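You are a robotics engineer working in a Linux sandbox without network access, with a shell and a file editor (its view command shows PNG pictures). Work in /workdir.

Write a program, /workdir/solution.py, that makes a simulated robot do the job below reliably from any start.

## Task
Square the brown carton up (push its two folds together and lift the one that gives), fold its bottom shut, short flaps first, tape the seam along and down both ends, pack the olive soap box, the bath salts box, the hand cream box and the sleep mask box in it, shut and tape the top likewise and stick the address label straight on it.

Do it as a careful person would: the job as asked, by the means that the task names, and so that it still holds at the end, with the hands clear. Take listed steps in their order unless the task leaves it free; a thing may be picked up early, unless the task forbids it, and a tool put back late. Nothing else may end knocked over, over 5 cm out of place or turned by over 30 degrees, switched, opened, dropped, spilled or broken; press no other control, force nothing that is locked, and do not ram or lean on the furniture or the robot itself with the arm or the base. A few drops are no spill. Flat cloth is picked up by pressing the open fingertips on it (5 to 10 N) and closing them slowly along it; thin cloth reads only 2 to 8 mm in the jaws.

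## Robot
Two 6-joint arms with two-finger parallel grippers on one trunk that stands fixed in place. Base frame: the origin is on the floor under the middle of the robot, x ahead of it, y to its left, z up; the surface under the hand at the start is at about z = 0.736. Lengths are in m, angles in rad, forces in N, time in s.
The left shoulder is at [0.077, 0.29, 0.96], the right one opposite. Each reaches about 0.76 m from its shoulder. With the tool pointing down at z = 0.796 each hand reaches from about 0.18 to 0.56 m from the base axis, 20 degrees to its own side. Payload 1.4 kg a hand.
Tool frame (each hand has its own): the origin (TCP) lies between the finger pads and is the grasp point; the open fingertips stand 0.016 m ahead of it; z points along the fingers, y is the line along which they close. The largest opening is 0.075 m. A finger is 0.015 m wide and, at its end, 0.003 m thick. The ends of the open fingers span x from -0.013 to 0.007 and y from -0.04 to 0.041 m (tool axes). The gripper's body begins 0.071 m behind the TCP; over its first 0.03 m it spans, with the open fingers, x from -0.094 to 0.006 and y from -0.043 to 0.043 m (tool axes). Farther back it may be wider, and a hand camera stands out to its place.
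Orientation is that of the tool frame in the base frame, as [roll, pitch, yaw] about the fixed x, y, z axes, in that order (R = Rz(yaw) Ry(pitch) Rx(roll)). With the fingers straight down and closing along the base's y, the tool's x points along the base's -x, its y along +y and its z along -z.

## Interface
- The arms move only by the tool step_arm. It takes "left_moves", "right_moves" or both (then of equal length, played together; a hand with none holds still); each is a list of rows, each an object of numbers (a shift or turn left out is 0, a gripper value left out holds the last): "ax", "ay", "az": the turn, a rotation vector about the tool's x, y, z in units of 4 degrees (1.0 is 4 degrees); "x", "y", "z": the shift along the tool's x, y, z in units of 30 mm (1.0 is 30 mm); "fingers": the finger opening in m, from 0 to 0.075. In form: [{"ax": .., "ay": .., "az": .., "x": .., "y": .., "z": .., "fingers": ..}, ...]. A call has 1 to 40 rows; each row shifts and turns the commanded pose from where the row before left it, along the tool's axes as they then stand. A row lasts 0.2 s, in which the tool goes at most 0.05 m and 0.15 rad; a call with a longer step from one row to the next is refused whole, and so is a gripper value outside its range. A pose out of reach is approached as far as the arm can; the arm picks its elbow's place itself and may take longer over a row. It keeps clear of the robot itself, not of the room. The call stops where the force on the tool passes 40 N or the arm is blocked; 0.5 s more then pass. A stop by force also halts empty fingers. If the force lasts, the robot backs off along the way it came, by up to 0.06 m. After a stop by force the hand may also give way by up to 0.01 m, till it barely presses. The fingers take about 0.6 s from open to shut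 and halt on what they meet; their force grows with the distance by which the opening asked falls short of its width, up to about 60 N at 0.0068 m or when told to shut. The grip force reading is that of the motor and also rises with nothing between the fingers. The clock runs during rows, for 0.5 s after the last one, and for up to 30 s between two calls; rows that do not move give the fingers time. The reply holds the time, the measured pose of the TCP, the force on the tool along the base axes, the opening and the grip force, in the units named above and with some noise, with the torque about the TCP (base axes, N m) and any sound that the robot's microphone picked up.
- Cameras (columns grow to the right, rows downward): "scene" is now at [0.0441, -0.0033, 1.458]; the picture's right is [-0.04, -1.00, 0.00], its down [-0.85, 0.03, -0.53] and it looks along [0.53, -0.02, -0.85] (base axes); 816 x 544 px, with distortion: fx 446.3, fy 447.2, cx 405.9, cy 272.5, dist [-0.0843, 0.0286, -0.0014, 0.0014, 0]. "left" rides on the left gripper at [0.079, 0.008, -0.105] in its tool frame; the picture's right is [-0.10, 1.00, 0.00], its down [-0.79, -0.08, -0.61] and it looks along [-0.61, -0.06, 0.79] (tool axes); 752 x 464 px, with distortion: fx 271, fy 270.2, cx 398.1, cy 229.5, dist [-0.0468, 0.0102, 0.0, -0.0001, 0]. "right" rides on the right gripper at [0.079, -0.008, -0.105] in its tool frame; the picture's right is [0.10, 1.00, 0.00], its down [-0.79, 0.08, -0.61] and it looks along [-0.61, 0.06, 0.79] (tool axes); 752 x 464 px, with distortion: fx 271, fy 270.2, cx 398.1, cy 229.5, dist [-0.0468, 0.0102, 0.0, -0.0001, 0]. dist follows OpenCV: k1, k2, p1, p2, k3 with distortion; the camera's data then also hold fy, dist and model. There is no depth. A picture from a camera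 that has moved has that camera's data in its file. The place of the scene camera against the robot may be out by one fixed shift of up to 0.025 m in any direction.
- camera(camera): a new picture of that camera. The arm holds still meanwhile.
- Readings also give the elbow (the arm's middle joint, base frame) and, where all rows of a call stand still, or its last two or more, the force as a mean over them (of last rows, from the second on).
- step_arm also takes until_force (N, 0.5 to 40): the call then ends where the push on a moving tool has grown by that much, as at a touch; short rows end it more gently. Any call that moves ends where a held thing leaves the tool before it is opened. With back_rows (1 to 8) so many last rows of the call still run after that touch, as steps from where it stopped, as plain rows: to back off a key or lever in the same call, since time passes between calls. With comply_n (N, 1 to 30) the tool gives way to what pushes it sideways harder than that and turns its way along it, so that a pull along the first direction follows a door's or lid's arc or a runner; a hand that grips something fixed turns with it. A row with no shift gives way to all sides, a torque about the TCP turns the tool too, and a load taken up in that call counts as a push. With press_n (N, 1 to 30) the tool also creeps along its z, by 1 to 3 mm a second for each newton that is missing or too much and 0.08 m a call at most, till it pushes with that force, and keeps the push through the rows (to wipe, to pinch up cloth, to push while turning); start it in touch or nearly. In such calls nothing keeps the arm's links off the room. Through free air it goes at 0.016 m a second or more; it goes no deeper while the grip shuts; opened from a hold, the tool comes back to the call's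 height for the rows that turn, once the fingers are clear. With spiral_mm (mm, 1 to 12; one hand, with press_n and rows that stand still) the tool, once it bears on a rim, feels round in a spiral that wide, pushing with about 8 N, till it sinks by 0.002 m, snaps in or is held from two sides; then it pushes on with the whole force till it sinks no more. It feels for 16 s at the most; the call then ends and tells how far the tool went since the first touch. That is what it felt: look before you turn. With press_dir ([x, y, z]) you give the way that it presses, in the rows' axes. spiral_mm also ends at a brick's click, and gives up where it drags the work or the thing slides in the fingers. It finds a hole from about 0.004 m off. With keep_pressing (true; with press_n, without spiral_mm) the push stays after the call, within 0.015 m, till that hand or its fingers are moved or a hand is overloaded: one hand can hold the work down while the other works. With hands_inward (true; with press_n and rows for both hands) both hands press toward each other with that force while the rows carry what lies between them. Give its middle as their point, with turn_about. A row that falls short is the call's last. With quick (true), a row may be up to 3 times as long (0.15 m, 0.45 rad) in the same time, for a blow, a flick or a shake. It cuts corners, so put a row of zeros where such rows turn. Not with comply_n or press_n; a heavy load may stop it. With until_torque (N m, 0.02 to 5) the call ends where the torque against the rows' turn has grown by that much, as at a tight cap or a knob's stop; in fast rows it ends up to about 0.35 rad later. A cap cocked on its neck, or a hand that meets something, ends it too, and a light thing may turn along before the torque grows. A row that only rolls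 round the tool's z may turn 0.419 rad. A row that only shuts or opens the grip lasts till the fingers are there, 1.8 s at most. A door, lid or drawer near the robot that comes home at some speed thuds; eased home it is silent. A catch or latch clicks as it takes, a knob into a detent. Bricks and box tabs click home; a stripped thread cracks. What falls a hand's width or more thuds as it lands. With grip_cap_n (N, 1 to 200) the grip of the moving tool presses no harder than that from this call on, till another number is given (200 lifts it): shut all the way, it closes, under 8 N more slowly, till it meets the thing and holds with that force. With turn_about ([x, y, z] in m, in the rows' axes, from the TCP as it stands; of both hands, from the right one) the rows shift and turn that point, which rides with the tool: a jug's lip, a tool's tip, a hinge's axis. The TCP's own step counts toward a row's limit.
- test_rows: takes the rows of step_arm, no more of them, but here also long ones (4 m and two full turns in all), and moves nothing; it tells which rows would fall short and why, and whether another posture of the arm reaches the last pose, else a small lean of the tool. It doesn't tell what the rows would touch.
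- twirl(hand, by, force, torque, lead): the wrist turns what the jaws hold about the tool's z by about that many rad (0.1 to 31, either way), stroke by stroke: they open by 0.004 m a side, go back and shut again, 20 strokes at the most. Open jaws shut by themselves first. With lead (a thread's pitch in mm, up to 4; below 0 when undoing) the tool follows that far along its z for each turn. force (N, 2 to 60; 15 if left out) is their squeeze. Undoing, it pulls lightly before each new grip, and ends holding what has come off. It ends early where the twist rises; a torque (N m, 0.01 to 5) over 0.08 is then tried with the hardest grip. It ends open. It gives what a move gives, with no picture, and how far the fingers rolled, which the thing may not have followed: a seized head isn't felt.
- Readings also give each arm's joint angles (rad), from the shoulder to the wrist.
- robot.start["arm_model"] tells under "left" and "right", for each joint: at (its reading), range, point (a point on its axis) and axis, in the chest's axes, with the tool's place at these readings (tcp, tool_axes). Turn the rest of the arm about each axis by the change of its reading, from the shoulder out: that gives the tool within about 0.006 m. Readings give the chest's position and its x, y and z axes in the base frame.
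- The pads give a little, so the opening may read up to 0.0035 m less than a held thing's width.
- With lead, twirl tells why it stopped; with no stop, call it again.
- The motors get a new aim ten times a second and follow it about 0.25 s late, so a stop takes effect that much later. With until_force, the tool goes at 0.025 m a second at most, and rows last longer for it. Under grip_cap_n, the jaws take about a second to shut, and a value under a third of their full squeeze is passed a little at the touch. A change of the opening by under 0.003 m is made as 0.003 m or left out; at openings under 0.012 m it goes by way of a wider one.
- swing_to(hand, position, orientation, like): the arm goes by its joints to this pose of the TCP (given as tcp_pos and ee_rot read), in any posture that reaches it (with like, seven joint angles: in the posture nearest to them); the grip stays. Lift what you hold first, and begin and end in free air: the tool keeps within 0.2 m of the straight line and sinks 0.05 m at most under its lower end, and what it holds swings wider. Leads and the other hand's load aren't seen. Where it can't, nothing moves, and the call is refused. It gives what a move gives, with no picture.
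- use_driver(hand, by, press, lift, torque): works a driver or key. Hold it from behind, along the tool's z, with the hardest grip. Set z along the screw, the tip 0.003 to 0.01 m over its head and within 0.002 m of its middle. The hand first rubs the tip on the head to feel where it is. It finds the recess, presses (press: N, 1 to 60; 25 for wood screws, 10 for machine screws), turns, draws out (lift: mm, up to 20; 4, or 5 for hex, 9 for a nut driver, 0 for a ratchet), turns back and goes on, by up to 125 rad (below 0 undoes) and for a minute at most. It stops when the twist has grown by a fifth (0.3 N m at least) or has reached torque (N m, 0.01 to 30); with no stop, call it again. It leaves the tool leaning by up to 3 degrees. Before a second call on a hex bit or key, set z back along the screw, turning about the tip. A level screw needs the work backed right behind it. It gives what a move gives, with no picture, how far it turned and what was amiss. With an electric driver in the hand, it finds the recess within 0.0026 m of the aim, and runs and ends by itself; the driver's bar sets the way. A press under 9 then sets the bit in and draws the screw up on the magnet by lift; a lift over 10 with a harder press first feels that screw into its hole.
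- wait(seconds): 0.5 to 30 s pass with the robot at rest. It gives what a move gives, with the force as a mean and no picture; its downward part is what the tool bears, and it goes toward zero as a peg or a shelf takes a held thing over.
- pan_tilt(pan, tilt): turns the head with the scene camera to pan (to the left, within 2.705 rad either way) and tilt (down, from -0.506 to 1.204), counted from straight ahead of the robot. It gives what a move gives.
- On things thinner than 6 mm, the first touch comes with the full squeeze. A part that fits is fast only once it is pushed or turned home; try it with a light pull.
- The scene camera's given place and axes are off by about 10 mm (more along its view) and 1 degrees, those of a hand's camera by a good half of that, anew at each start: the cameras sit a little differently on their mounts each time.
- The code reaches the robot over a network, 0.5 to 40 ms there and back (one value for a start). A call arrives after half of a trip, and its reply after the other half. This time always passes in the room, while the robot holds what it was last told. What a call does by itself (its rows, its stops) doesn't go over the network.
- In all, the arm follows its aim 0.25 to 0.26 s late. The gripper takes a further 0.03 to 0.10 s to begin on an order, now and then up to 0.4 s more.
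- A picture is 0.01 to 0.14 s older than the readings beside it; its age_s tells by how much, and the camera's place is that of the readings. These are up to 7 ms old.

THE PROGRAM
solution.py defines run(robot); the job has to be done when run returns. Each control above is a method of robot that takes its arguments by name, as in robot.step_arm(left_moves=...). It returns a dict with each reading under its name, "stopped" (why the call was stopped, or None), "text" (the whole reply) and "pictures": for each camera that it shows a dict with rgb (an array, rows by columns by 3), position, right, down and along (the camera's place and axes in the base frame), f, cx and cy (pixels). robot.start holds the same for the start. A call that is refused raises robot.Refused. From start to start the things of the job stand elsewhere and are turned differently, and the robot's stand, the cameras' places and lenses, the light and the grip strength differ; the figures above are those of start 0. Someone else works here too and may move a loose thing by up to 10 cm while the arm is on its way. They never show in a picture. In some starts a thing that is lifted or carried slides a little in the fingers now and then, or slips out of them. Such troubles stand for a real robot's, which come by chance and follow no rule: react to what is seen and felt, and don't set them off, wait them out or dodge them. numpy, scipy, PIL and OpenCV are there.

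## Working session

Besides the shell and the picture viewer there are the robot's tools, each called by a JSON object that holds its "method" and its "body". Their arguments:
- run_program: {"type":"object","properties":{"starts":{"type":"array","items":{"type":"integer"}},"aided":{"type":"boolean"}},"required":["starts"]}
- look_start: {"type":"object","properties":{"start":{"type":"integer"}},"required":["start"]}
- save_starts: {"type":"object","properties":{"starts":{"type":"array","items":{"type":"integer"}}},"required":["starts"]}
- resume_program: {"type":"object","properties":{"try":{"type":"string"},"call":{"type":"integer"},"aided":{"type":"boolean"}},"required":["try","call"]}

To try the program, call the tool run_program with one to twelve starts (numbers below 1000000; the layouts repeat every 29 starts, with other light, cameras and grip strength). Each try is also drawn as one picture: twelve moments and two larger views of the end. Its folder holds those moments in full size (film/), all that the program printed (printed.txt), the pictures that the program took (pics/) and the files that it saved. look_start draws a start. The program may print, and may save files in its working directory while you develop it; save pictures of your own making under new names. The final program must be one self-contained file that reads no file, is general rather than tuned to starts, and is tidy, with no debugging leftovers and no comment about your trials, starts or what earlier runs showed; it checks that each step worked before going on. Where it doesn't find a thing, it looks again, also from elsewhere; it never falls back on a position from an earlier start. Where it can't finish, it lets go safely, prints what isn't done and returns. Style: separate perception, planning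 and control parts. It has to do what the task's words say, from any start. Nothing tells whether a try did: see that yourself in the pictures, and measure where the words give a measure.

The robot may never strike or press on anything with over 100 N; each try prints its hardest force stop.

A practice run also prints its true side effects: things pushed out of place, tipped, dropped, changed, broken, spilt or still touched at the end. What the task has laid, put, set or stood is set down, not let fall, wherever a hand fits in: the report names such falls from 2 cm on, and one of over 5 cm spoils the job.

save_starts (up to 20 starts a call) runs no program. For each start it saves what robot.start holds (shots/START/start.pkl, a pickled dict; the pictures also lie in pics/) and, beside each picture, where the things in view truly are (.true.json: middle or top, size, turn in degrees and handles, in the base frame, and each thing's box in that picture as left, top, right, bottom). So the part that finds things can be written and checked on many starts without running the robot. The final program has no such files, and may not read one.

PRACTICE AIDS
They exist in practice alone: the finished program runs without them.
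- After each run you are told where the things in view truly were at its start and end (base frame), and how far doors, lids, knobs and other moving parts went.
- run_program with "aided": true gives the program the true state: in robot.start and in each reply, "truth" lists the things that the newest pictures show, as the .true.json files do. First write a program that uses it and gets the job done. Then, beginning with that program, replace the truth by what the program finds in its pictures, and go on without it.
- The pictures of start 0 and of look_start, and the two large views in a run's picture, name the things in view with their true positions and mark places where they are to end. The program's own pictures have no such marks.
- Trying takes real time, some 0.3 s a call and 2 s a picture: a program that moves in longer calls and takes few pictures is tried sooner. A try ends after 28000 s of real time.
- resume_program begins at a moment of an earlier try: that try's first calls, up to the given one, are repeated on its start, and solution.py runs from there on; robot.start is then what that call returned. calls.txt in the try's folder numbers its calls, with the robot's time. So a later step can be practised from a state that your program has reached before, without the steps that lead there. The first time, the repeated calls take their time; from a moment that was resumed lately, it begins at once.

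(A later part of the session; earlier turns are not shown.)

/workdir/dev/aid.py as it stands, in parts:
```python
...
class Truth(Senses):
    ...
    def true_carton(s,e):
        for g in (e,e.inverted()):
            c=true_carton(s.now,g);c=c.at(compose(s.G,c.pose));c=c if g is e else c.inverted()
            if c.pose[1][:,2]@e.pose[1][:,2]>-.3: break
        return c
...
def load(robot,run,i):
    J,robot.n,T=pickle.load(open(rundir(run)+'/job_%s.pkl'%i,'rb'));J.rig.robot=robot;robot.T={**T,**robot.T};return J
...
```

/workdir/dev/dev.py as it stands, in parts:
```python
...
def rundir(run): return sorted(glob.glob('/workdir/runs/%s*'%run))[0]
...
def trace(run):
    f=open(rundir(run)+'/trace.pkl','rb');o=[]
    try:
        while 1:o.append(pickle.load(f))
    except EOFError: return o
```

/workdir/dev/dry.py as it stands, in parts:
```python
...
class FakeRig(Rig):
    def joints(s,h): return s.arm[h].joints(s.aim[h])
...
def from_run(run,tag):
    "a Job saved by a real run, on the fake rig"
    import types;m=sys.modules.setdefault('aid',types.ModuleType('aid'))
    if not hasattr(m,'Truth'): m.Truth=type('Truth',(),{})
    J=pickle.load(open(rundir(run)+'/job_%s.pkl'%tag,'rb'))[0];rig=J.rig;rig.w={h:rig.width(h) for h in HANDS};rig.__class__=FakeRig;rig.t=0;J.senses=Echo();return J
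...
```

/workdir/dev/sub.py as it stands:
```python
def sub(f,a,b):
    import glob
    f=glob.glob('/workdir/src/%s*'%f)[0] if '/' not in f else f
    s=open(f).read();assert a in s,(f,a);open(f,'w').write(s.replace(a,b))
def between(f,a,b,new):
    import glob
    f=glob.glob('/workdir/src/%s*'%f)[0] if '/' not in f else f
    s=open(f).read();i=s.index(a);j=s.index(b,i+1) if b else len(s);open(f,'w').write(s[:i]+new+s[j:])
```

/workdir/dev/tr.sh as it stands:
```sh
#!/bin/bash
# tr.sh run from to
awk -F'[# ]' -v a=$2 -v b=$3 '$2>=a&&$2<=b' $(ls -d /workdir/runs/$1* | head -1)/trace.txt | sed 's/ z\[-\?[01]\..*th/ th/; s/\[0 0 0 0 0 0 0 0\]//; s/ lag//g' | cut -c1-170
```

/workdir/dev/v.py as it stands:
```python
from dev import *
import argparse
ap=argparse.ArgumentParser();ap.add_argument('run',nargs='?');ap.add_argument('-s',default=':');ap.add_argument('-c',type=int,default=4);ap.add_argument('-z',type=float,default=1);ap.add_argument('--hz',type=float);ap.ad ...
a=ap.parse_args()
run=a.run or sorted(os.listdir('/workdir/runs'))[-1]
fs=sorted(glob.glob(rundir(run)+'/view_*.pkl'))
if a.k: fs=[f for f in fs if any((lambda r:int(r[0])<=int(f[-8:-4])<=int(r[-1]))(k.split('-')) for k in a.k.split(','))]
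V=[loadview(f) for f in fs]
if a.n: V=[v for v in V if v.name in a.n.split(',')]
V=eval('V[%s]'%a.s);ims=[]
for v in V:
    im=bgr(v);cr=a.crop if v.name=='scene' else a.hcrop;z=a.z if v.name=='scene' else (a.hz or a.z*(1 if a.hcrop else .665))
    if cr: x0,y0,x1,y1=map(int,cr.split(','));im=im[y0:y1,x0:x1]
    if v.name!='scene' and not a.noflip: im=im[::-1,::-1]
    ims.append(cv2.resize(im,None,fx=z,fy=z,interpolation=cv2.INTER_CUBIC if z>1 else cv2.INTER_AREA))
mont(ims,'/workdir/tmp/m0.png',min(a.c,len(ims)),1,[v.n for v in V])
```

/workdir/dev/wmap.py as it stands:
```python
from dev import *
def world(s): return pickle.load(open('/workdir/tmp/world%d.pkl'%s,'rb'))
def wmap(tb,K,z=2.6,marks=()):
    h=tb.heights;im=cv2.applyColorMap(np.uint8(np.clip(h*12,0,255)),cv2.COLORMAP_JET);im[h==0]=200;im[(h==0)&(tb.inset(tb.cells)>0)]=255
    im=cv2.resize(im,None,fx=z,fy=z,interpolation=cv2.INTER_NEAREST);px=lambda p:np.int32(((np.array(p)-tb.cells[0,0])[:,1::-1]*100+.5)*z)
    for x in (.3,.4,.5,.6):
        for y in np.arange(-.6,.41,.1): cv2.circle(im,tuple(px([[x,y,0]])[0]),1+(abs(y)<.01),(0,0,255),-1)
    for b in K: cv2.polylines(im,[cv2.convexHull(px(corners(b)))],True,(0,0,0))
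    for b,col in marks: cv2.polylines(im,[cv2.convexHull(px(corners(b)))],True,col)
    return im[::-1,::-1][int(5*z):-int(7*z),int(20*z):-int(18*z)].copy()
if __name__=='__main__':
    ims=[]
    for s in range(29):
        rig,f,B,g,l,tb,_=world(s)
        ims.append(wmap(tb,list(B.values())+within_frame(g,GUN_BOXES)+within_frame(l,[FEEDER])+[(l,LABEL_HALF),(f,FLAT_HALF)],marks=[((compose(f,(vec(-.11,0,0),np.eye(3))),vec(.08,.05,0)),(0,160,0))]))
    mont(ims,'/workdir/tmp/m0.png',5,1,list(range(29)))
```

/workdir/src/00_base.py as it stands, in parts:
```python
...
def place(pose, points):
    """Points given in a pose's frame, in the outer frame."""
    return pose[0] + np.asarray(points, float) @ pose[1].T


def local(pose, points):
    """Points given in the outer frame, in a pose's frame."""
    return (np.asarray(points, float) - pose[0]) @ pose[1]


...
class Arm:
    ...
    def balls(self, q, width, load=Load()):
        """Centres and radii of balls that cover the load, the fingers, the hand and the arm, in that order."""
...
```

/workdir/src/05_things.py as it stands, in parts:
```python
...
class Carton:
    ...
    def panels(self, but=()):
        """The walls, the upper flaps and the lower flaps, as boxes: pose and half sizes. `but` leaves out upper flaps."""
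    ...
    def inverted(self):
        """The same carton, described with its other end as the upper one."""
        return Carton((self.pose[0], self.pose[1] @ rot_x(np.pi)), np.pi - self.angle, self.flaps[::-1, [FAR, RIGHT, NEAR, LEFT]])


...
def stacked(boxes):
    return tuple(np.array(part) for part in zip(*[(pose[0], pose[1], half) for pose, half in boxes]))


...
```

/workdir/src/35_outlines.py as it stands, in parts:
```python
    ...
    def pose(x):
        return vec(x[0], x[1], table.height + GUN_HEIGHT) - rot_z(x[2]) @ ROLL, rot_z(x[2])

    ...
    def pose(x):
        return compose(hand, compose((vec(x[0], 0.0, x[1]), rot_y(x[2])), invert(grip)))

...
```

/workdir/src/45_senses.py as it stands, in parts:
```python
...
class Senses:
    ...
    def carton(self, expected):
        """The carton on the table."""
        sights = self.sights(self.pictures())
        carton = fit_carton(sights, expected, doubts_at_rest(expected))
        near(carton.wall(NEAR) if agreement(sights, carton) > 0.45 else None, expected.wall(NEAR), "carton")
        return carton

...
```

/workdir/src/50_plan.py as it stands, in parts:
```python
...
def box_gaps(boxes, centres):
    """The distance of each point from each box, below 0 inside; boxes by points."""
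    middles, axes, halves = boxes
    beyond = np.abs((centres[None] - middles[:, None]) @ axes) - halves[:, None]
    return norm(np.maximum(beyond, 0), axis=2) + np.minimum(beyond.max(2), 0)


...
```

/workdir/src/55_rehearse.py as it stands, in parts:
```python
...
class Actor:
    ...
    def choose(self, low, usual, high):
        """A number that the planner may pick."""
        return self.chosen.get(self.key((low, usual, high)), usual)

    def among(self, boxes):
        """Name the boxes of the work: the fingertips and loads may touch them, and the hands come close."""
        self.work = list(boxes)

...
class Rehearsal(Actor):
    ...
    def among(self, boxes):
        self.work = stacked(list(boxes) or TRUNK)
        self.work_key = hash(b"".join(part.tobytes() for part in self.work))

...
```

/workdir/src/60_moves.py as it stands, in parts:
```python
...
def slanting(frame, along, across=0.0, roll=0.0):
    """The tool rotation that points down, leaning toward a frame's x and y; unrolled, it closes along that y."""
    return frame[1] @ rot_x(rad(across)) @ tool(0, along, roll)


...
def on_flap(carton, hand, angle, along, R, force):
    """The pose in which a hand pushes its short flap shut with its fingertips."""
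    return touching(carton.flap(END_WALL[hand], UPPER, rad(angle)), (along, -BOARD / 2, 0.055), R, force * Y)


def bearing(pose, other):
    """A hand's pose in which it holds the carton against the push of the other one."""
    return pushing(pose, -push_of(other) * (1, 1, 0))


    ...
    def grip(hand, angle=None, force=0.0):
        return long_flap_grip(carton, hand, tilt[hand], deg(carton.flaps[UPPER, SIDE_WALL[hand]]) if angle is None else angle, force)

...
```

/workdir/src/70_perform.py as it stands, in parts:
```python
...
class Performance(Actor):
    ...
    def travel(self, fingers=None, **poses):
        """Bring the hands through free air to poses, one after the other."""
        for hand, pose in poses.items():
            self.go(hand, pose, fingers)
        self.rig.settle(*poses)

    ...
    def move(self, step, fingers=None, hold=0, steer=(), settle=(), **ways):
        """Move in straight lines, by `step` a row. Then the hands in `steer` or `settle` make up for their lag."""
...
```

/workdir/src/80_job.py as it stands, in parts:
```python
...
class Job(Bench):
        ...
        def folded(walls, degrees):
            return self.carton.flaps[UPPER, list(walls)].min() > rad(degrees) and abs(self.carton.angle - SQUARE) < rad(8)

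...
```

{"method": "resume_program", "body": {"try": "079_start14", "call": 459, "aided": true}}

```text
start 14: the program ran to its end; ended at 1230 s after 272 calls; force stops 1, the hardest at 41 N; side effects: none; picture: runs/080_start14/film.png
truly, at the start (base frame, m): brown carton middle [0.415, -0.135, 0.743], turned -92.0 degrees; olive soap box middle [0.365, 0.076, 0.757], turned 79.0 degrees; brown carton inside top [0.371, -0.133, 0.824], turned -92.0 degrees; bath salts box middle [0.437, 0.221, 0.763], turned 77.0 degrees; hand cream box middle [0.474, 0.082, 0.757], turned 60.0 degrees; sleep mask box middle [0.337, 0.208, 0.755], turned 159.0 degrees; address label middle [0.608, 0.067, 0.816], turned -90.0 degrees; brown carton left bottom flap middle [0.329, -0.101, 0.749], turned to 0.0 degrees (shut 90.0, open 0.0); brown carton front bottom flap middle [0.324, -0.131, 0.743], turned to 0.0 degrees (shut 90.0, open 0.0); brown carton left wall middle [0.416, -0.104, 0.749], turned to 2.0 degrees (shut 90.0, open 0.0); brown carton back bottom flap middle [0.318, -0.291, 0.752], turned to 0.0 degrees (shut 90.0, open 0.0); brown carton back wall middle [0.409, -0.294, 0.752], turned to 178.0 degrees (shut 90.0, open 0.0); brown carton left top flap middle [0.504, -0.108, 0.749], turned to 0.0 degrees (shut 90.0, open 0.0); twine spool middle [0.407, 0.32, 0.786], turned -87.0 degrees; brown carton front top flap middle [0.507, -0.138, 0.743], turned to 0.0 degrees (shut 90.0, open 0.0); brown carton back top flap middle [0.5, -0.298, 0.752], turned to 0.0 degrees (shut 90.0, open 0.0)
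truly, at the end (base frame, m): brown carton middle [0.488, -0.138, 0.793], turned -75.0 degrees; address label middle [0.372, -0.164, 0.846], turned -167.0 degrees; red tape gun middle [0.475, -0.518, 0.77], turned 8.0 degrees; brown carton right top flap middle [0.428, -0.228, 0.84], turned to 89.9 degrees (shut 90.0, open 0.0); brown carton right wall middle [0.438, -0.268, 0.793], turned to 89.8 degrees (shut 90.0, open 0.0); brown carton back top flap middle [0.369, -0.17, 0.844], turned to 90.2 degrees (shut 90.0, open 0.0); note pad middle [0.462, -0.748, 0.747], turned -95.0 degrees; brown carton back wall middle [0.33, -0.181, 0.793], turned to 90.2 degrees (shut 90.0, open 0.0); brown carton front top flap middle [0.449, -0.149, 0.844], turned to 90.2 degrees (shut 90.0, open 0.0)
truly, parts that move: brown carton left bottom flap turns from 90 (shut) to 0 (open) degrees: 0 at the start, 0 to 89.9 on the way, 89.7 at the end; brown carton front bottom flap turns from 90 (shut) to 0 (open) degrees: 0 at the start, 0 to 90.1 on the way, 90 at the end; brown carton left wall turns from 90 (shut) to 0 (open) degrees: 2 at the start, 2 to 89.8 on the way, 89.8 at the end; brown carton back bottom flap turns from 90 (shut) to 0 (open) degrees: 0 at the start, 0 to 90.2 on the way, 90 at the end; brown carton back wall turns from 90 (shut) to 0 (open) degrees: 178 at the start, 90.2 to 178 on the way, 90.2 at the end; brown carton left top flap turns from 90 (shut) to 0 (open) degrees: 0 at the start, 0 to 121.1 on the way, 89.9 at the end; brown carton front top flap turns from 90 (shut) to 0 (open) degrees: 0 at the start, -0.7 to 90.3 on the way, 90.2 at the end; brown carton back top flap turns from 90 (shut) to 0 (open) degrees: 0 at the start, 0 to 90.3 on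 the way, 90.2 at the end
> #459 pack (0.05 -0.02 180) 1 put_box:536 r.work, 1 put_box:537 r.work
#483 find carton d[0 -2 0] r[0 0 -1] th90 up[3 -1 1 13] lo[88 90 89 90] ERR d[0 0 -3] r[0 0 0] th0 up[2 0 2 12] lo[0 1 0 0] ag0.88
== step 8 at call 483 t 804 cpu 4
> #483 tuck (0.42 -0.14 -89) 
> #504 fold (0.44 -0.17 -56) 
  #514 stopped in row 14 (right hand): the force on the tool passed its limit at 41 N (the readings are from after the stop); the commanded pose is now the measured one
Trouble with shutting and taping the top: an arm was stopped: stopped in row 14 (right hand): the force on the tool passed its limit at 41 N (the readings are from after the stop); the commanded pose is now the measured one.
> #531 fold (0.44 -0.16 -56) 
> #566 shift_open (0.45 -0.10 -55) -0 take_gun:335 r.things, 0 lay_gun:343 r.things
> #586 tape (0.44 -0.10 -57) -0 take_gun:335 r.things, 0 lay_gun:343 r.things
  #614 heard: rip
  #615 heard: snap, rip
  #619 heard: rip
  #620 heard: rip
  #623 heard: rip, rip
  #624 heard: rip, rip
  #625 heard: rip
  #627 heard: rip
  #631 heard: rip
  #633 heard: rip, snap, rip
  #634 heard: rip, snap
tape shares [1.0, 1.0, 1.0]
== step 9 at call 652 t 1087 cpu 26
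> #652 shift_shut (0.40 -0.17 -79) 
> #674 take_label  
> #685 lay_label  
> #706 smooth_label  
== step 10 at call 713 t 1202 cpu 31
> #713 move_gun (0.47 -0.52 8) 
== step 11 at call 730 t 1227 cpu 32
```

```bash
cd /workdir && dev/tr.sh 080 490 552 | cut -c1-140; python3 dev/v.py 080 -k 700-730 -c 3 -z 0.7 -n 9
```

```text
#490 carton d[2 0 2] r[1 0 1] th90 up[4 1 -1 0] lo[88 90 89 90] ERR d[1 0 -1] r[0 0 0] th-0 up[2 2 0 -1] lo[-2 1 0 1] ag0.88
#491 tuck:224 r[-4 0 -1] P[0 0 1] w40.0 C[421 -135 794] y-89 th90 [0 90 0 90 -1 -1 1 1]
#492 tuck:225 r[-4 2 -2] P[0 -1 2] w2.6 C[421 -135 794] y-89 th90 [0 90 0 90 -1 0 1 1]
#493 tuck:227 l[-2 1 1] P[0 0 1] w0.0 C[421 -135 794] y-89 th90 [0 90 0 90 -1 0 1 1]
#494 tuck:230 l[-2 2 2] P[0 -1 0] w0.0 r[-5 2 -2] P[0 0 2] w2.6 C[421 -135 794] y-89 th90 [0 90 0 90 -1 0 1 4]
#495 tuck:230 l[-2 3 2] P[0 -3 -1] w0.0 r[-4 3 -2] P[0 2 2] w2.6 C[422 -135 794] y-89 th90 [0 90 0 90 -1 0 1 22]
#496 tuck:230 l[0 2 1] P[0 2 -3] w0.0 r[-4 0 -2] P[0 -2 2] w2.6 C[422 -135 793] y-89 th90 [90 0 90 90 0 0 1 121]
#497 tuck:233 l[0 -1 4] P[0 0 1] w0.0 r[-4 1 -2] P[0 0 2] w2.6 C[422 -135 794] y-89 th90 [0 90 0 90 -1 1 1 65]
#498 tuck:234 r[-4 1 -2] P[0 0 2] w32.6 C[422 -135 794] y-89 th90 [0 90 0 90 -1 1 1 65]
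#499 tuck:235 r[-4 0 0] P[0 0 1] w32.6 C[422 -135 794] y-89 th90 [0 0 90 90 -1 1 1 65]
#500 rest:34 l[2 0 2] P[0 0 0] w0.0 C[422 -135 794] y-89 th90 [90 90 90 0 -1 1 1 65]
#501 rest:34 r[-2 0 2] P[3 0 -1] w0.0 C[421 -135 794] y-89 th90 [0 90 0 0 -1 1 1 0]
#504 find carton d[-1 0 -1] r[0 0 -1] th90 up[3 1 1 69] lo[88 90 89 90] ERR d[0 0 -2] r[0 0 0] th0 up[2 0 2 0] lo[0 1 0 0] ag0.86
#505 approach:257 l[1 0 -1] P[0 0 0] w40.0 C[422 -135 794] y-89 th90 [0 90 90 90 -1 1 1 65]
#508 carton d[2 -1 0] r[0 0 0] th90 up[2 2 1 69] lo[88 90 89 90] ERR d[1 -1 -2] r[0 1 -1] th-0 up[1 2 2 4] lo[-2 1 0 1] ag0.83
#509 seize:262 l[0 1 -1] P[0 -1 0] w40.0 C[422 -135 794] y-89 th90 [0 90 90 90 -1 1 1 65]
#510 seize:263 l[2 -1 0] P[0 0 -1] w2.6 C[422 -135 794] y-89 th90 [0 90 90 90 -1 1 4 65]
#511 fold_flaps:275 r[-2 0 2] P[0 0 -1] w0.0 C[422 -136 793] y-89 th90 [0 90 90 90 -1 1 4 65]
#512 fold_flaps:275 r[-2 1 -1] P[0 0 0] w0.0 C[422 -136 793] y-89 th90 [0 90 90 90 -1 1 4 65]
#513 fold_flaps:275 r[1 -1 0] P[0 0 0] w0.0 C[422 -136 793] y-89 th90 [0 90 90 90 -1 1 4 65]
#514 fold_flaps:278 l[11 8 1] P[1 -6 -4] w2.6 r[18 -50 77] P[14 17 -52] w0.0 C[434 -124 793] y-87 th90 [0 90 90 90 -1 2 3 64]
#517 perform:153 l[0 0 0] P[0 0 0] w2.6 r[0 0 0] P[0 0 0] w0.0 C[434 -124 793] y-87 th90 [0 90 90 90 -1 2 3 64]
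#518 perform:153 l[0 0 0] P[0 0 0] w27.8 C[434 -125 793] y-87 th90 [0 90 90 90 -1 2 1 64]
#519 back_off:646 l[0 1 -2] P[0 0 0] w27.8 C[434 -125 793] y-87 th90 [0 90 90 90 -1 2 1 64]
#520 back_off:646 r[-2 0 -2] P[0 0 1] w0.0 C[434 -124 793] y-87 th90 [0 90 90 90 -1 1 1 64]
#521 rest:34 l[-1 -1 -2] P[-1 1 0] w0.0 C[434 -124 793] y-87 th90 [0 90 90 90 -1 1 1 64]
#522 rest:34 r[-1 1 -3] P[1 -1 0] w0.0 C[433 -124 793] y-87 th90 [0 90 0 0 0 1 1 64]
#525 find carton d[-11 12 -1] r[0 0 1] th91 up[3 1 1 68] lo[88 90 89 90] ERR d[-1 0 -2] r[0 1 -1] th0 up[2 0 0 3] lo[0 1 0 0] ag0.84
#528 find gun d[1 1 0] r[0 0 0] ERR d[-3 0 0] r[0 0 0]
#531 find label d[1 0 0] r[0 0 -1] ERR d[-1 0 -3] r[0 0 0]
#532 approach:257 l[2 1 -2] P[0 0 0] w40.0 C[434 -124 793] y-87 th90 [0 90 90 0 -1 1 1 64]
#533 approach:257 l[-1 0 -1] P[0 0 0] w40.0 C[434 -124 793] y-87 th90 [0 90 90 0 -1 1 1 64]
#536 carton d[0 0 1] r[0 0 0] th90 up[1 2 2 69] lo[88 90 89 90] ERR d[-1 -1 -2] r[0 1 -1] th0 up[0 1 3 5] lo[-2 1 0 0] ag0.81
#537 seize:262 l[-2 -1 1] P[0 0 0] w40.0 C[434 -124 793] y-87 th90 [0 90 90 0 -1 1 1 64]
#538 seize:263 l[0 -2 1] P[-1 1 1] w2.6 C[434 -124 793] y-87 th90 [0 90 90 0 -1 1 2 64]
#539 fold_flaps:275 r[0 1 -1] P[0 0 0] w0.0 C[434 -124 793] y-87 th90 [0 90 90 0 -1 1 3 64]
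#540 fold_flaps:278 l[0 -1 2] P[0 2 0] w2.6 r[0 4 1] P[0 -3 -3] w0.0 C[434 -124 793] y-88 th90 [0 90 90 0 -1 126 1 64]
#541 fold_flaps:279 l[0 -1 2] P[0 0 0] w2.6 r[-3 3 -1] P[0 -1 1] w0.0 C[434 -124 793] y-88 th90 [0 90 90 0 -1 69 1 64]
#542 fold_flaps:284 r[0 0 0] P[0 0 0] w0.0 C[434 -124 793] y-88 th90 [0 90 90 0 -1 69 1 64]
#543 fold_flaps:286 r[-1 0 2] P[0 0 -3] w0.0 C[434 -124 793] y-88 th90 [0 90 90 0 -1 103 1 109]
#544 bend:266 l[2 0 2] P[-1 0 -2] w2.6 C[434 -124 793] y-88 th90 [0 90 90 0 -1 103 42 109]
#545 fold_flaps:288 r[-1 0 -1] P[0 0 0] w0.0 C[434 -124 793] y-88 th90 [0 90 90 0 -1 87 42 86]
#546 approach:257 r[-1 -1 -3] P[0 0 0] w40.0 C[434 -124 793] y-88 th90 [0 90 90 0 -1 87 42 86]
#547 approach:257 r[-2 1 -2] P[-1 0 1] w40.0 C[434 -124 793] y-88 th90 [0 90 90 0 -1 87 42 86]
#548 approach:257 r[2 -1 4] P[0 0 0] w40.0 C[434 -124 793] y-88 th90 [0 90 90 0 -1 87 42 86]
#551 carton d[1 2 -1] r[0 -1 0] th90 up[41 86 0 86] lo[88 90 89 90] ERR d[1 1 -2] r[0 0 0] th0 up[-1 0 1 0] lo[-2 0 -1 1] ag0.91
#552 seize:262 r[3 0 2] P[-1 0 0] w40.0 C[434 -124 793] y-88 th90 [90 0 90 90 -1 87 42 86]Traceback (most recent call last):
  File "/workdir/dev/v.py", line 16, in <module>
    mont(ims,'/workdir/tmp/m0.png',min(a.c,len(ims)),1,[v.n for v in V])
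    ~~~~^^^^^^^^^^^^^^^^^^^^^^^^^^^^^^^^^^^^^^^^^^^^^^^^^^^^^^^^^^^^^^^^
  File "/workdir/tmp/mont.py", line 4, in mont
    h=max(i.shape[0] for i in ims);w=max(i.shape[1] for i in ims)
ValueError: max() iterable argument is empty
```

View /workdir/tmp/m0.png

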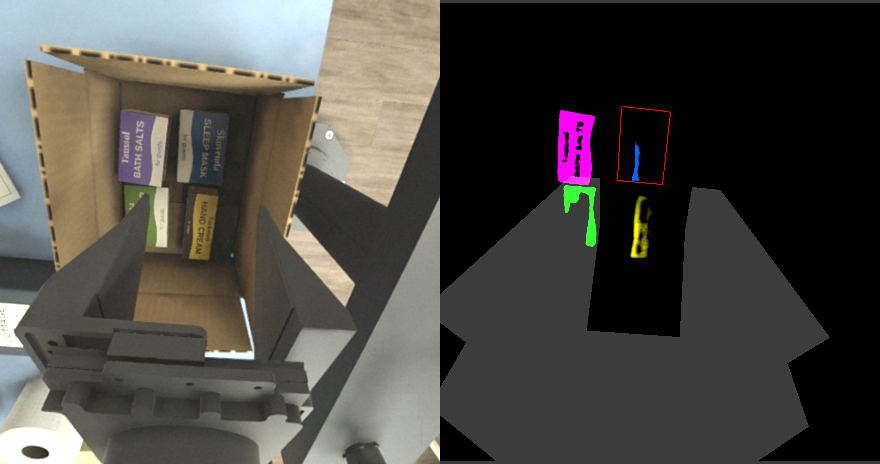

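```bash
cd /workdir && cat dev/v.py | cut -c1-200 | head -16; cat > tmp/d1.py <<'E'
import sys; sys.path.insert(0,'/workdir/dev');sys.argv.append('-v')
from dry import *
f=open(rundir('080')+'/trace.pkl','rb')
J=from_run('080','c504')
while 1:
    try: d=pickle.load(f)
    except EOFError: break
    if d['n'] in(513,514,539,540):
        c=true_carton(d['T']);h='right';A=J.rig.arm[h]
        if c.pose[1][2,2]<0:c=c.inverted()
        for p in(d['pose'][h],d['aim'][h]):
            ce,r=A.balls(A.joints(p),0);g=box_gaps(stacked(c.panels()[:8]),ce)-r
            print(d['n'],np.round(local(c.pose,place(p,TIP))*1000),np.round(c.pose[1].T@p[1][:,2],2),np.round(c.pose[1].T@p[1][:,0],2),[(int(b),int(i),int(g[b,i]*1000)) for b,i in zip(*np.nonzero(g<.002))])
E
python3 tmp/d1.py; python3 dev/v.py 080 -k 700-730 -c 3 -z 0.7
```

```text
from dev import *
import argparse
ap=argparse.ArgumentParser();ap.add_argument('run',nargs='?');ap.add_argument('-s',default=':');ap.add_argument('-c',type=int,default=4);ap.add_argument('-z',type=float,default=1);ap.add_argument('--h
a=ap.parse_args()
run=a.run or sorted(os.listdir('/workdir/runs'))[-1]
fs=sorted(glob.glob(rundir(run)+'/view_*.pkl'))
if a.k: fs=[f for f in fs if any((lambda r:int(r[0])<=int(f[-8:-4])<=int(r[-1]))(k.split('-')) for k in a.k.split(','))]
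V=[loadview(f) for f in fs]
if a.n: V=[v for v in V if v.name in a.n.split(',')]
V=eval('V[%s]'%a.s);ims=[]
for v in V:
    im=bgr(v);cr=a.crop if v.name=='scene' else a.hcrop;z=a.z if v.name=='scene' else (a.hz or a.z*(1 if a.hcrop else .665))
    if cr: x0,y0,x1,y1=map(int,cr.split(','));im=im[y0:y1,x0:x1]
    if v.name!='scene' and not a.noflip: im=im[::-1,::-1]
    ims.append(cv2.resize(im,None,fx=z,fy=z,interpolation=cv2.INTER_CUBIC if z>1 else cv2.INTER_AREA))
mont(ims,'/workdir/tmp/m0.png',min(a.c,len(ims)),1,[v.n for v in V])
513 [138. -23.  94.] [-0.58  0.   -0.82] [ 0.82 -0.01 -0.58] []
513 [137. -24.  95.] [-0.58  0.   -0.81] [ 0.81 -0.01 -0.58] []
514 [127. -22.  94.] [-0.45  0.13 -0.88] [ 0.88 -0.09 -0.46] []
514 [ 77. -37.  17.] [-0.58  0.02 -0.81] [ 0.81 -0.04 -0.58] [(4, 22, 0), (4, 25, -8), (4, 28, -8), (5, 4, 1), (5, 7, -16), (5, 14, 0), (5, 17, -18), (5, 23, 0), (5, 24, 0), (5, 25, 1), (5, 26, -17), (5, 27, -18), (5, 28, -17), (5, 29, 0), (5, 30, 0), (5, 31, -1), (5, 37, -8)]
539 [135. -23.  92.] [-0.59 -0.   -0.81] [ 0.81 -0.02 -0.59] []
539 [136. -23.  94.] [-0.59  0.01 -0.81] [ 0.81 -0.01 -0.59] []
540 [ 62. -23.  17.] [-0.59  0.   -0.8 ] [ 0.8  -0.   -0.59] [(5, 0, 0), (5, 10, 0)]
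540 [ 66. -23.  17.] [-0.59 -0.   -0.81] [ 0.81 -0.01 -0.59] [(5, 0, -2), (5, 10, -2)]
```

View /workdir/tmp/m0.png

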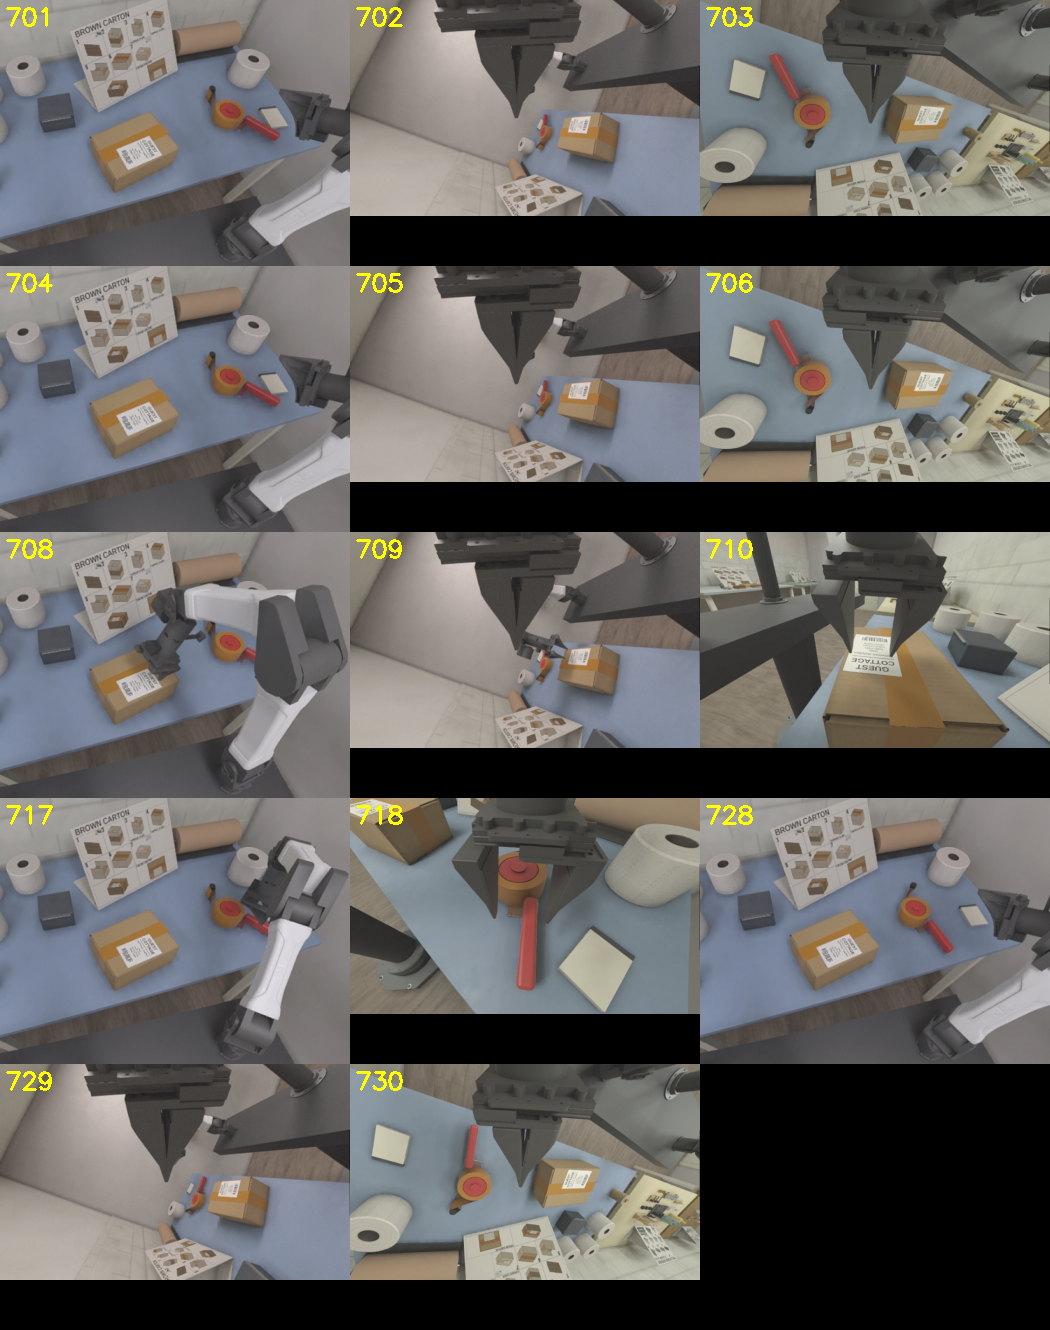

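```bash
cd /workdir && cat > tmp/e.py <<'E'
import sys; sys.path.insert(0,'/workdir/dev')
from sub import *
between('60','''        R = slanting(carton.pose, -do.choose(28, 35, 55)''','''        carton = carton.folded([RIGHT], 78)''','''        leans, across, along = (do.choose(43, 50, 60), do.choose(28, 35, 55)), do.choose(-15, 0, 30), do.choose(-0.03, -0.02, 0.02)

        def tip(angle, force):
            return on_flap(carton, "right", angle, along, slanting(carton.pose, -np.interp(angle, (20, 70), leans), across, 180), force)

        do.among(carton.panels(but=[NEAR]))
        do.travel(0.0, right=tip(first[RIGHT] - 22, 0))
        do.among(carton.panels(but=ENDS + (NEAR,)))
        for tips in ([tip(first[RIGHT], 0), tip(first[RIGHT] + 20, 3), tip(first[RIGHT] + 42, 4)],
                     [tip(angle, 4) for angle in np.linspace(first[RIGHT] + 55, deepest, 4)]):
            do.move(0.01, hold=len(tips), right=tips, left=[bearing(grip("left"), pose) for pose in tips])
        do.move(0.02, right=[tip(angle, 0) for angle in np.linspace(deepest - 15, 40, 4)], left=grip("left"))
''')
E
python3 tmp/e.py; sed -n '/^def fold_flaps/,/^def draw/p' src/60_moves.py | tail -17; (timeout 3000 python3 dev/dry.py "range(29)" > tmp/dry.txt 2>&1; echo done)
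```

```text
        do.move(0.012, right=press(carton.pose, (-0.05, 0.03, SHORT_HINGE - 0.02), force=-3 * UP))
        bend("left")
        do.move(0.02, right=press(carton.pose, (-0.02, 0.035, SHORT_HINGE + 0.1)))
    carton = carton.folded([NEAR], 45)
    R = approach("right", do.choose(0, 15, 25))
    carton = do.see("carton", carton)
    seize("right", R)
    bend("right")
    do.among([])
    do.move(0.02, hold=8, **{hand: [grip(hand, angle, 3) for angle in (62, 80)] for hand in HANDS})
    do.move(0.02, **{hand: [grip(hand, angle) for angle in (62, 42)] for hand in HANDS})
    do.release("right", 0.03)
    do.move(0.02, right=backed(grip("right", 42), 0.06))
    return carton.folded(SIDES, 42), tilt["left"]


def draw(do, carton, tilt, following):
Still running in the background as job /tmp/bash_jobs.1000/cf6dda13165e (pid 10229).
```

```bash
cd /workdir && cut -c1-150 tmp/dry.txt
```

```text
0 ok sim 894 cpu 58 move_gun*2 shift_shut*1 move_box*3
1 ok sim 895 cpu 65 move_gun*2 shift_open*1 shift_shut*1 move_box*2
    move_box(0.29 0.30 120) -1 pick_box:516 r.work, -1 pick_box:519 r.work [16s]
2 FAIL 4 packing the olive soap box: the arms have no room for it sim 418 cpu 46 move_gun*1 move_box*2
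    move_gun(0.46 -0.58 39) -4 take_gun:336 r.reach, -2 take_gun:339 r.reach [2s]
    move_box(0.44 0.07 -27) -2 pick_box:520 l.work, -2 pick_box:516 l.work [8s]
    pack(-0.05 0.05 0) -25 put_box:540 l.work, -25 put_box:541 l.work [1s]
3 FAIL 9 sticking the label on: the arms have no room for it sim 784 cpu 54 move_gun*1 shift_open*1 shift_shut*1 move_box*2
    open_up(0.40 -0.34 -98) -2 lift_and_shear:139 l.self [3s]
    stand_up(0.37 -0.15 -93) -2 lift_and_shear:139 l.self [0s]
    shift_shut(0.43 -0.17 -81) -6 take_label:596 l.work, -5 take_label:600 l.work [3s]
    take_label -6 take_label:596 l.work, -5 take_label:600 l.work [0s]
4 FAIL 9 sticking the label on: the arms have no room for it sim 809 cpu 64 move_gun*1 shift_flat*1 shift_open*1 move_box*3
    take_label -11 lay_label:625 r.J6, -2 lay_label:626 arms [2s]
    lay_label -11 lay_label:625 r.J6, -2 lay_label:630 r.J6 [0s]
5 ok sim 875 cpu 52 move_gun*2 shift_open*1 shift_shut*1 move_box*2
    move_box(0.43 0.27 -14) -3 pick_box:520 l.things [7s]
6 FAIL 8 shutting and taping the top: the arms have no room for it sim 682 cpu 45 move_gun*1 shift_open*2 move_box*1
    tape(0.44 -0.08 -56) -9 run_tape:422 arms, -5 take_gun:339 r.things [1s]
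7 ok sim 938 cpu 82 move_gun*2 shift_flat*1 shift_open*1 move_box*3
    shift_flat(0.42 -0.22 -87) -4 open_up:122 l.things, -3 lift_and_shear:139 l.self [11s]
    open_up(0.42 -0.20 -87) -2 open_up:122 l.things, 0 lift:89 l.things [4s]
    shift_open(0.44 -0.10 -59) 1 take_gun:339 r.things, 1 lay_gun:347 r.things [4s]
    tape(0.44 -0.10 -59) 0 run_tape:422 arms, 0 take_gun:339 r.things [1s]
9 FAIL 1 squaring the carton up: there is no room for it sim 10 cpu 13 
8 ok sim 885 cpu 62 move_gun*2 shift_shut*1 move_box*3
10 FAIL 4 packing the olive soap box: there is no room for it sim 428 cpu 46 move_gun*1 shift_flat*1 shift_shut*1
11 ok sim 904 cpu 53 move_gun*2 shift_open*1 shift_shut*2 move_box*2
13 ok sim 851 cpu 47 move_gun*2 shift_flat*1 shift_open*1 shift_shut*1
12 FAIL 7 packing the sleep mask box: the arms have no room for it sim 539 cpu 65 move_gun*1 move_box*4
    move_box(0.48 0.04 -29) -25 pick_box:520 l.things, -24 pick_box:519 l.things [8s]
15 FAIL 4 packing the olive soap box: there is no room for it sim 376 cpu 32 move_gun*1
14 ok sim 856 cpu 49 move_gun*2 shift_open*2 shift_shut*1
    shift_open(0.44 -0.23 -64) 0 take_gun:339 r.things, 2 lay_gun:347 r.things [3s]
    tape(0.44 -0.23 -64) 0 take_gun:339 r.things, 1 lay_gun:347 r.things [1s]
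17 FAIL 1 squaring the carton up: there is no room for it sim 10 cpu 12 
16 FAIL 8 shutting and taping the top: the arms have no room for it sim 756 cpu 63 move_gun*1 shift_open*3 move_box*3
    shift_open(0.45 -0.26 -61) -2 take_gun:339 r.things, -1 lay_gun:347 r.things [6s]
    tape(0.45 -0.26 -61) -2 take_gun:339 r.things, -1 lay_gun:347 r.things [2s]
    shift_open(0.47 -0.09 -57) -9 take_gun:339 r.things, -8 lay_gun:347 r.things [3s]
    tape(0.47 -0.09 -57) -9 take_gun:339 r.things, -8 lay_gun:347 r.things [1s]
18 ok sim 888 cpu 46 move_gun*2 shift_open*1 shift_shut*1 move_box*3
19 ok sim 894 cpu 58 move_gun*2 shift_open*1 move_box*3
    pack(0.04 0.05 180) 1 put_box:540 r.work, 1 put_box:541 r.work [2s]
    shift_open(0.42 -0.13 -65) -3 take_gun:339 r.things, -2 lay_gun:347 r.things [4s]
    tape(0.42 -0.13 -65) -3 take_gun:339 r.things, -2 lay_gun:347 r.things [1s]
20 FAIL 8 shutting and taping the top: the arms have no room for it sim 779 cpu 64 move_gun*1 shift_flat*1 shift_open*1 move_box*4
    shift_open(0.41 -0.18 -67) -4 take_gun:339 r.things, -3 lay_gun:347 r.things [4s]
    tape(0.41 -0.18 -67) -7 run_tape:422 arms, -4 take_gun:339 r.things [1s]
21 ok sim 876 cpu 44 move_gun*2 shift_open*1 shift_shut*1 move_box*2
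22 ok sim 847 cpu 49 move_gun*2 shift_open*1 shift_shut*1 move_box*1
23 ok sim 868 cpu 70 move_gun*2 shift_open*1 shift_shut*1 move_box*2
    move_box(0.36 0.25 -130) -2 pick_box:516 l.J6, -2 pick_box:519 l.J6 [8s]
24 ok sim 938 cpu 77 move_gun*2 shift_flat*1 shift_open*1 shift_shut*1 move_box*3
    shift_open(0.40 -0.24 -67) -1 take_gun:339 r.things, 0 lay_gun:347 r.things [3s]
    tape(0.40 -0.24 -67) -1 take_gun:339 r.things, 0 lay_gun:347 r.things [1s]
25 ok sim 879 cpu 62 move_gun*2 shift_shut*1 move_box*3
26 FAIL 8 shutting and taping the top: the arms have no room for it sim 793 cpu 74 move_gun*1 shift_flat*1 shift_open*2 move_box*3
    shift_open(0.46 -0.13 -57) -4 take_gun:339 r.things, -3 lay_gun:347 r.things [5s]
    tape(0.46 -0.13 -57) -4 take_gun:339 r.things, -3 lay_gun:347 r.things [2s]
    shift_open(0.41 -0.13 -63) -15 take_gun:339 r.things, -14 lay_gun:347 r.things [5s]
    tape(0.41 -0.13 -63) -15 take_gun:339 r.things, -14 lay_gun:347 r.things [1s]
27 FAIL 5 packing the bath salts box: the arms have no room for it sim 497 cpu 64 move_gun*1 shift_flat*1 move_box*3
    open_up(0.42 -0.20 -81) 0 lift_and_shear:139 l.self [1s]
    stand_up(0.40 -0.15 -91) 0 lift_and_shear:139 l.self [8s]
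    move_box(0.30 0.20 37) -7 pick_box:520 l.things, 1 pick_box:519 l.things [7s]
28 FAIL 9 sticking the label on: the arms have no room for it sim 810 cpu 61 move_gun*1 shift_shut*1 move_box*4
    shift_shut(0.44 -0.16 -78) -6 take_label:598 l.work, -6 take_label:596 l.work [2s]
    take_label -7 take_label:596 l.work, -6 take_label:598 l.work [0s]
```

```bash
cd /workdir && python3 dev/wmap.py && sed -n '125,167p' src/20_pictures.py
```

```text
    def __init__(self, picture, height):
        self.height, self.cells = height, plan_grid(self.CELL, height)
        seen = sample(picture.table() * picture.open, picture.view.project(self.cells)) > 0.5
        labels, _ = ndimage.label(ndimage.binary_opening(seen, np.ones((3, 3))))
        sizes = np.bincount(labels.ravel(), minlength=2)
        sizes[0] = 0
        top = (sizes > max(150, sizes.max() / 8))[labels]
        if not top.any():
            raise Unfinished("the table is not in sight")
        self.bare = self.cells[top]
        self.outline = ConvexHull(self.bare[:, :2]).equations
        self.carve([picture])

    def inset(self, points):
        """How far inside the table's outline points are."""
        return -(np.asarray(points)[..., :2] @ self.outline[:, :2].T + self.outline[:, 2]).max(-1)

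    def carve(self, pictures, known=()):
        """Find the room taken by things other than the known boxes.

        Wherever a camera sees through to the table or to a low known thing nothing is, and nothing floats above that."""
        behind = np.maximum.accumulate(self.inset(self.cells) > 0.03, 0)
        for pose, half in known:
            behind &= (np.abs(local(pose, self.cells)) - half)[..., :2].max(-1) > 0.015
        points = self.cells[behind][:, None] + np.outer(np.arange(self.LEVELS) + 0.8, self.CELL * UP)
        empty = np.zeros(points.shape[:2], bool)
        for picture in pictures:
            clear, low = np.float32(picture.table() > 0.5), 0 * picture.open
            for pose, half in known:
                if half[2] < 0.025 and local(picture.view.pose, corners((pose, half)))[:, 2].min() > 0.03:
                    cv2.fillConvexPoly(low, cv2.convexHull(np.int32(picture.view.project(corners((pose, half + 0.006))))), 1)
            pixels = picture.view.project(points)
            empty |= sample(cv2.erode(clear * picture.open, np.ones((5, 5))), pixels) > 0.5
            empty[:, 7:] |= sample(cv2.erode((clear + low) * picture.open, np.ones((5, 5))), pixels[:, 7:]) > 0.5
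        self.heights = np.zeros(behind.shape, int)
        self.heights[behind] = np.minimum.accumulate(~empty, 1).sum(1)
        self.heights = ndimage.grey_opening(self.heights, (2, 2))
        air = np.arange(self.LEVELS + 12) >= self.heights[..., None]
        self.distances = (ndimage.distance_transform_edt(air) - ndimage.distance_transform_edt(~air) - air) * self.CELL

    def clearance(self, points):
        """How far points are from the unknown things."""
        return ndimage.map_coordinates(self.distances, ((points - self.cells[0, 0]) / self.CELL - 0.8 * UP).T, order=1, mode="nearest")
```

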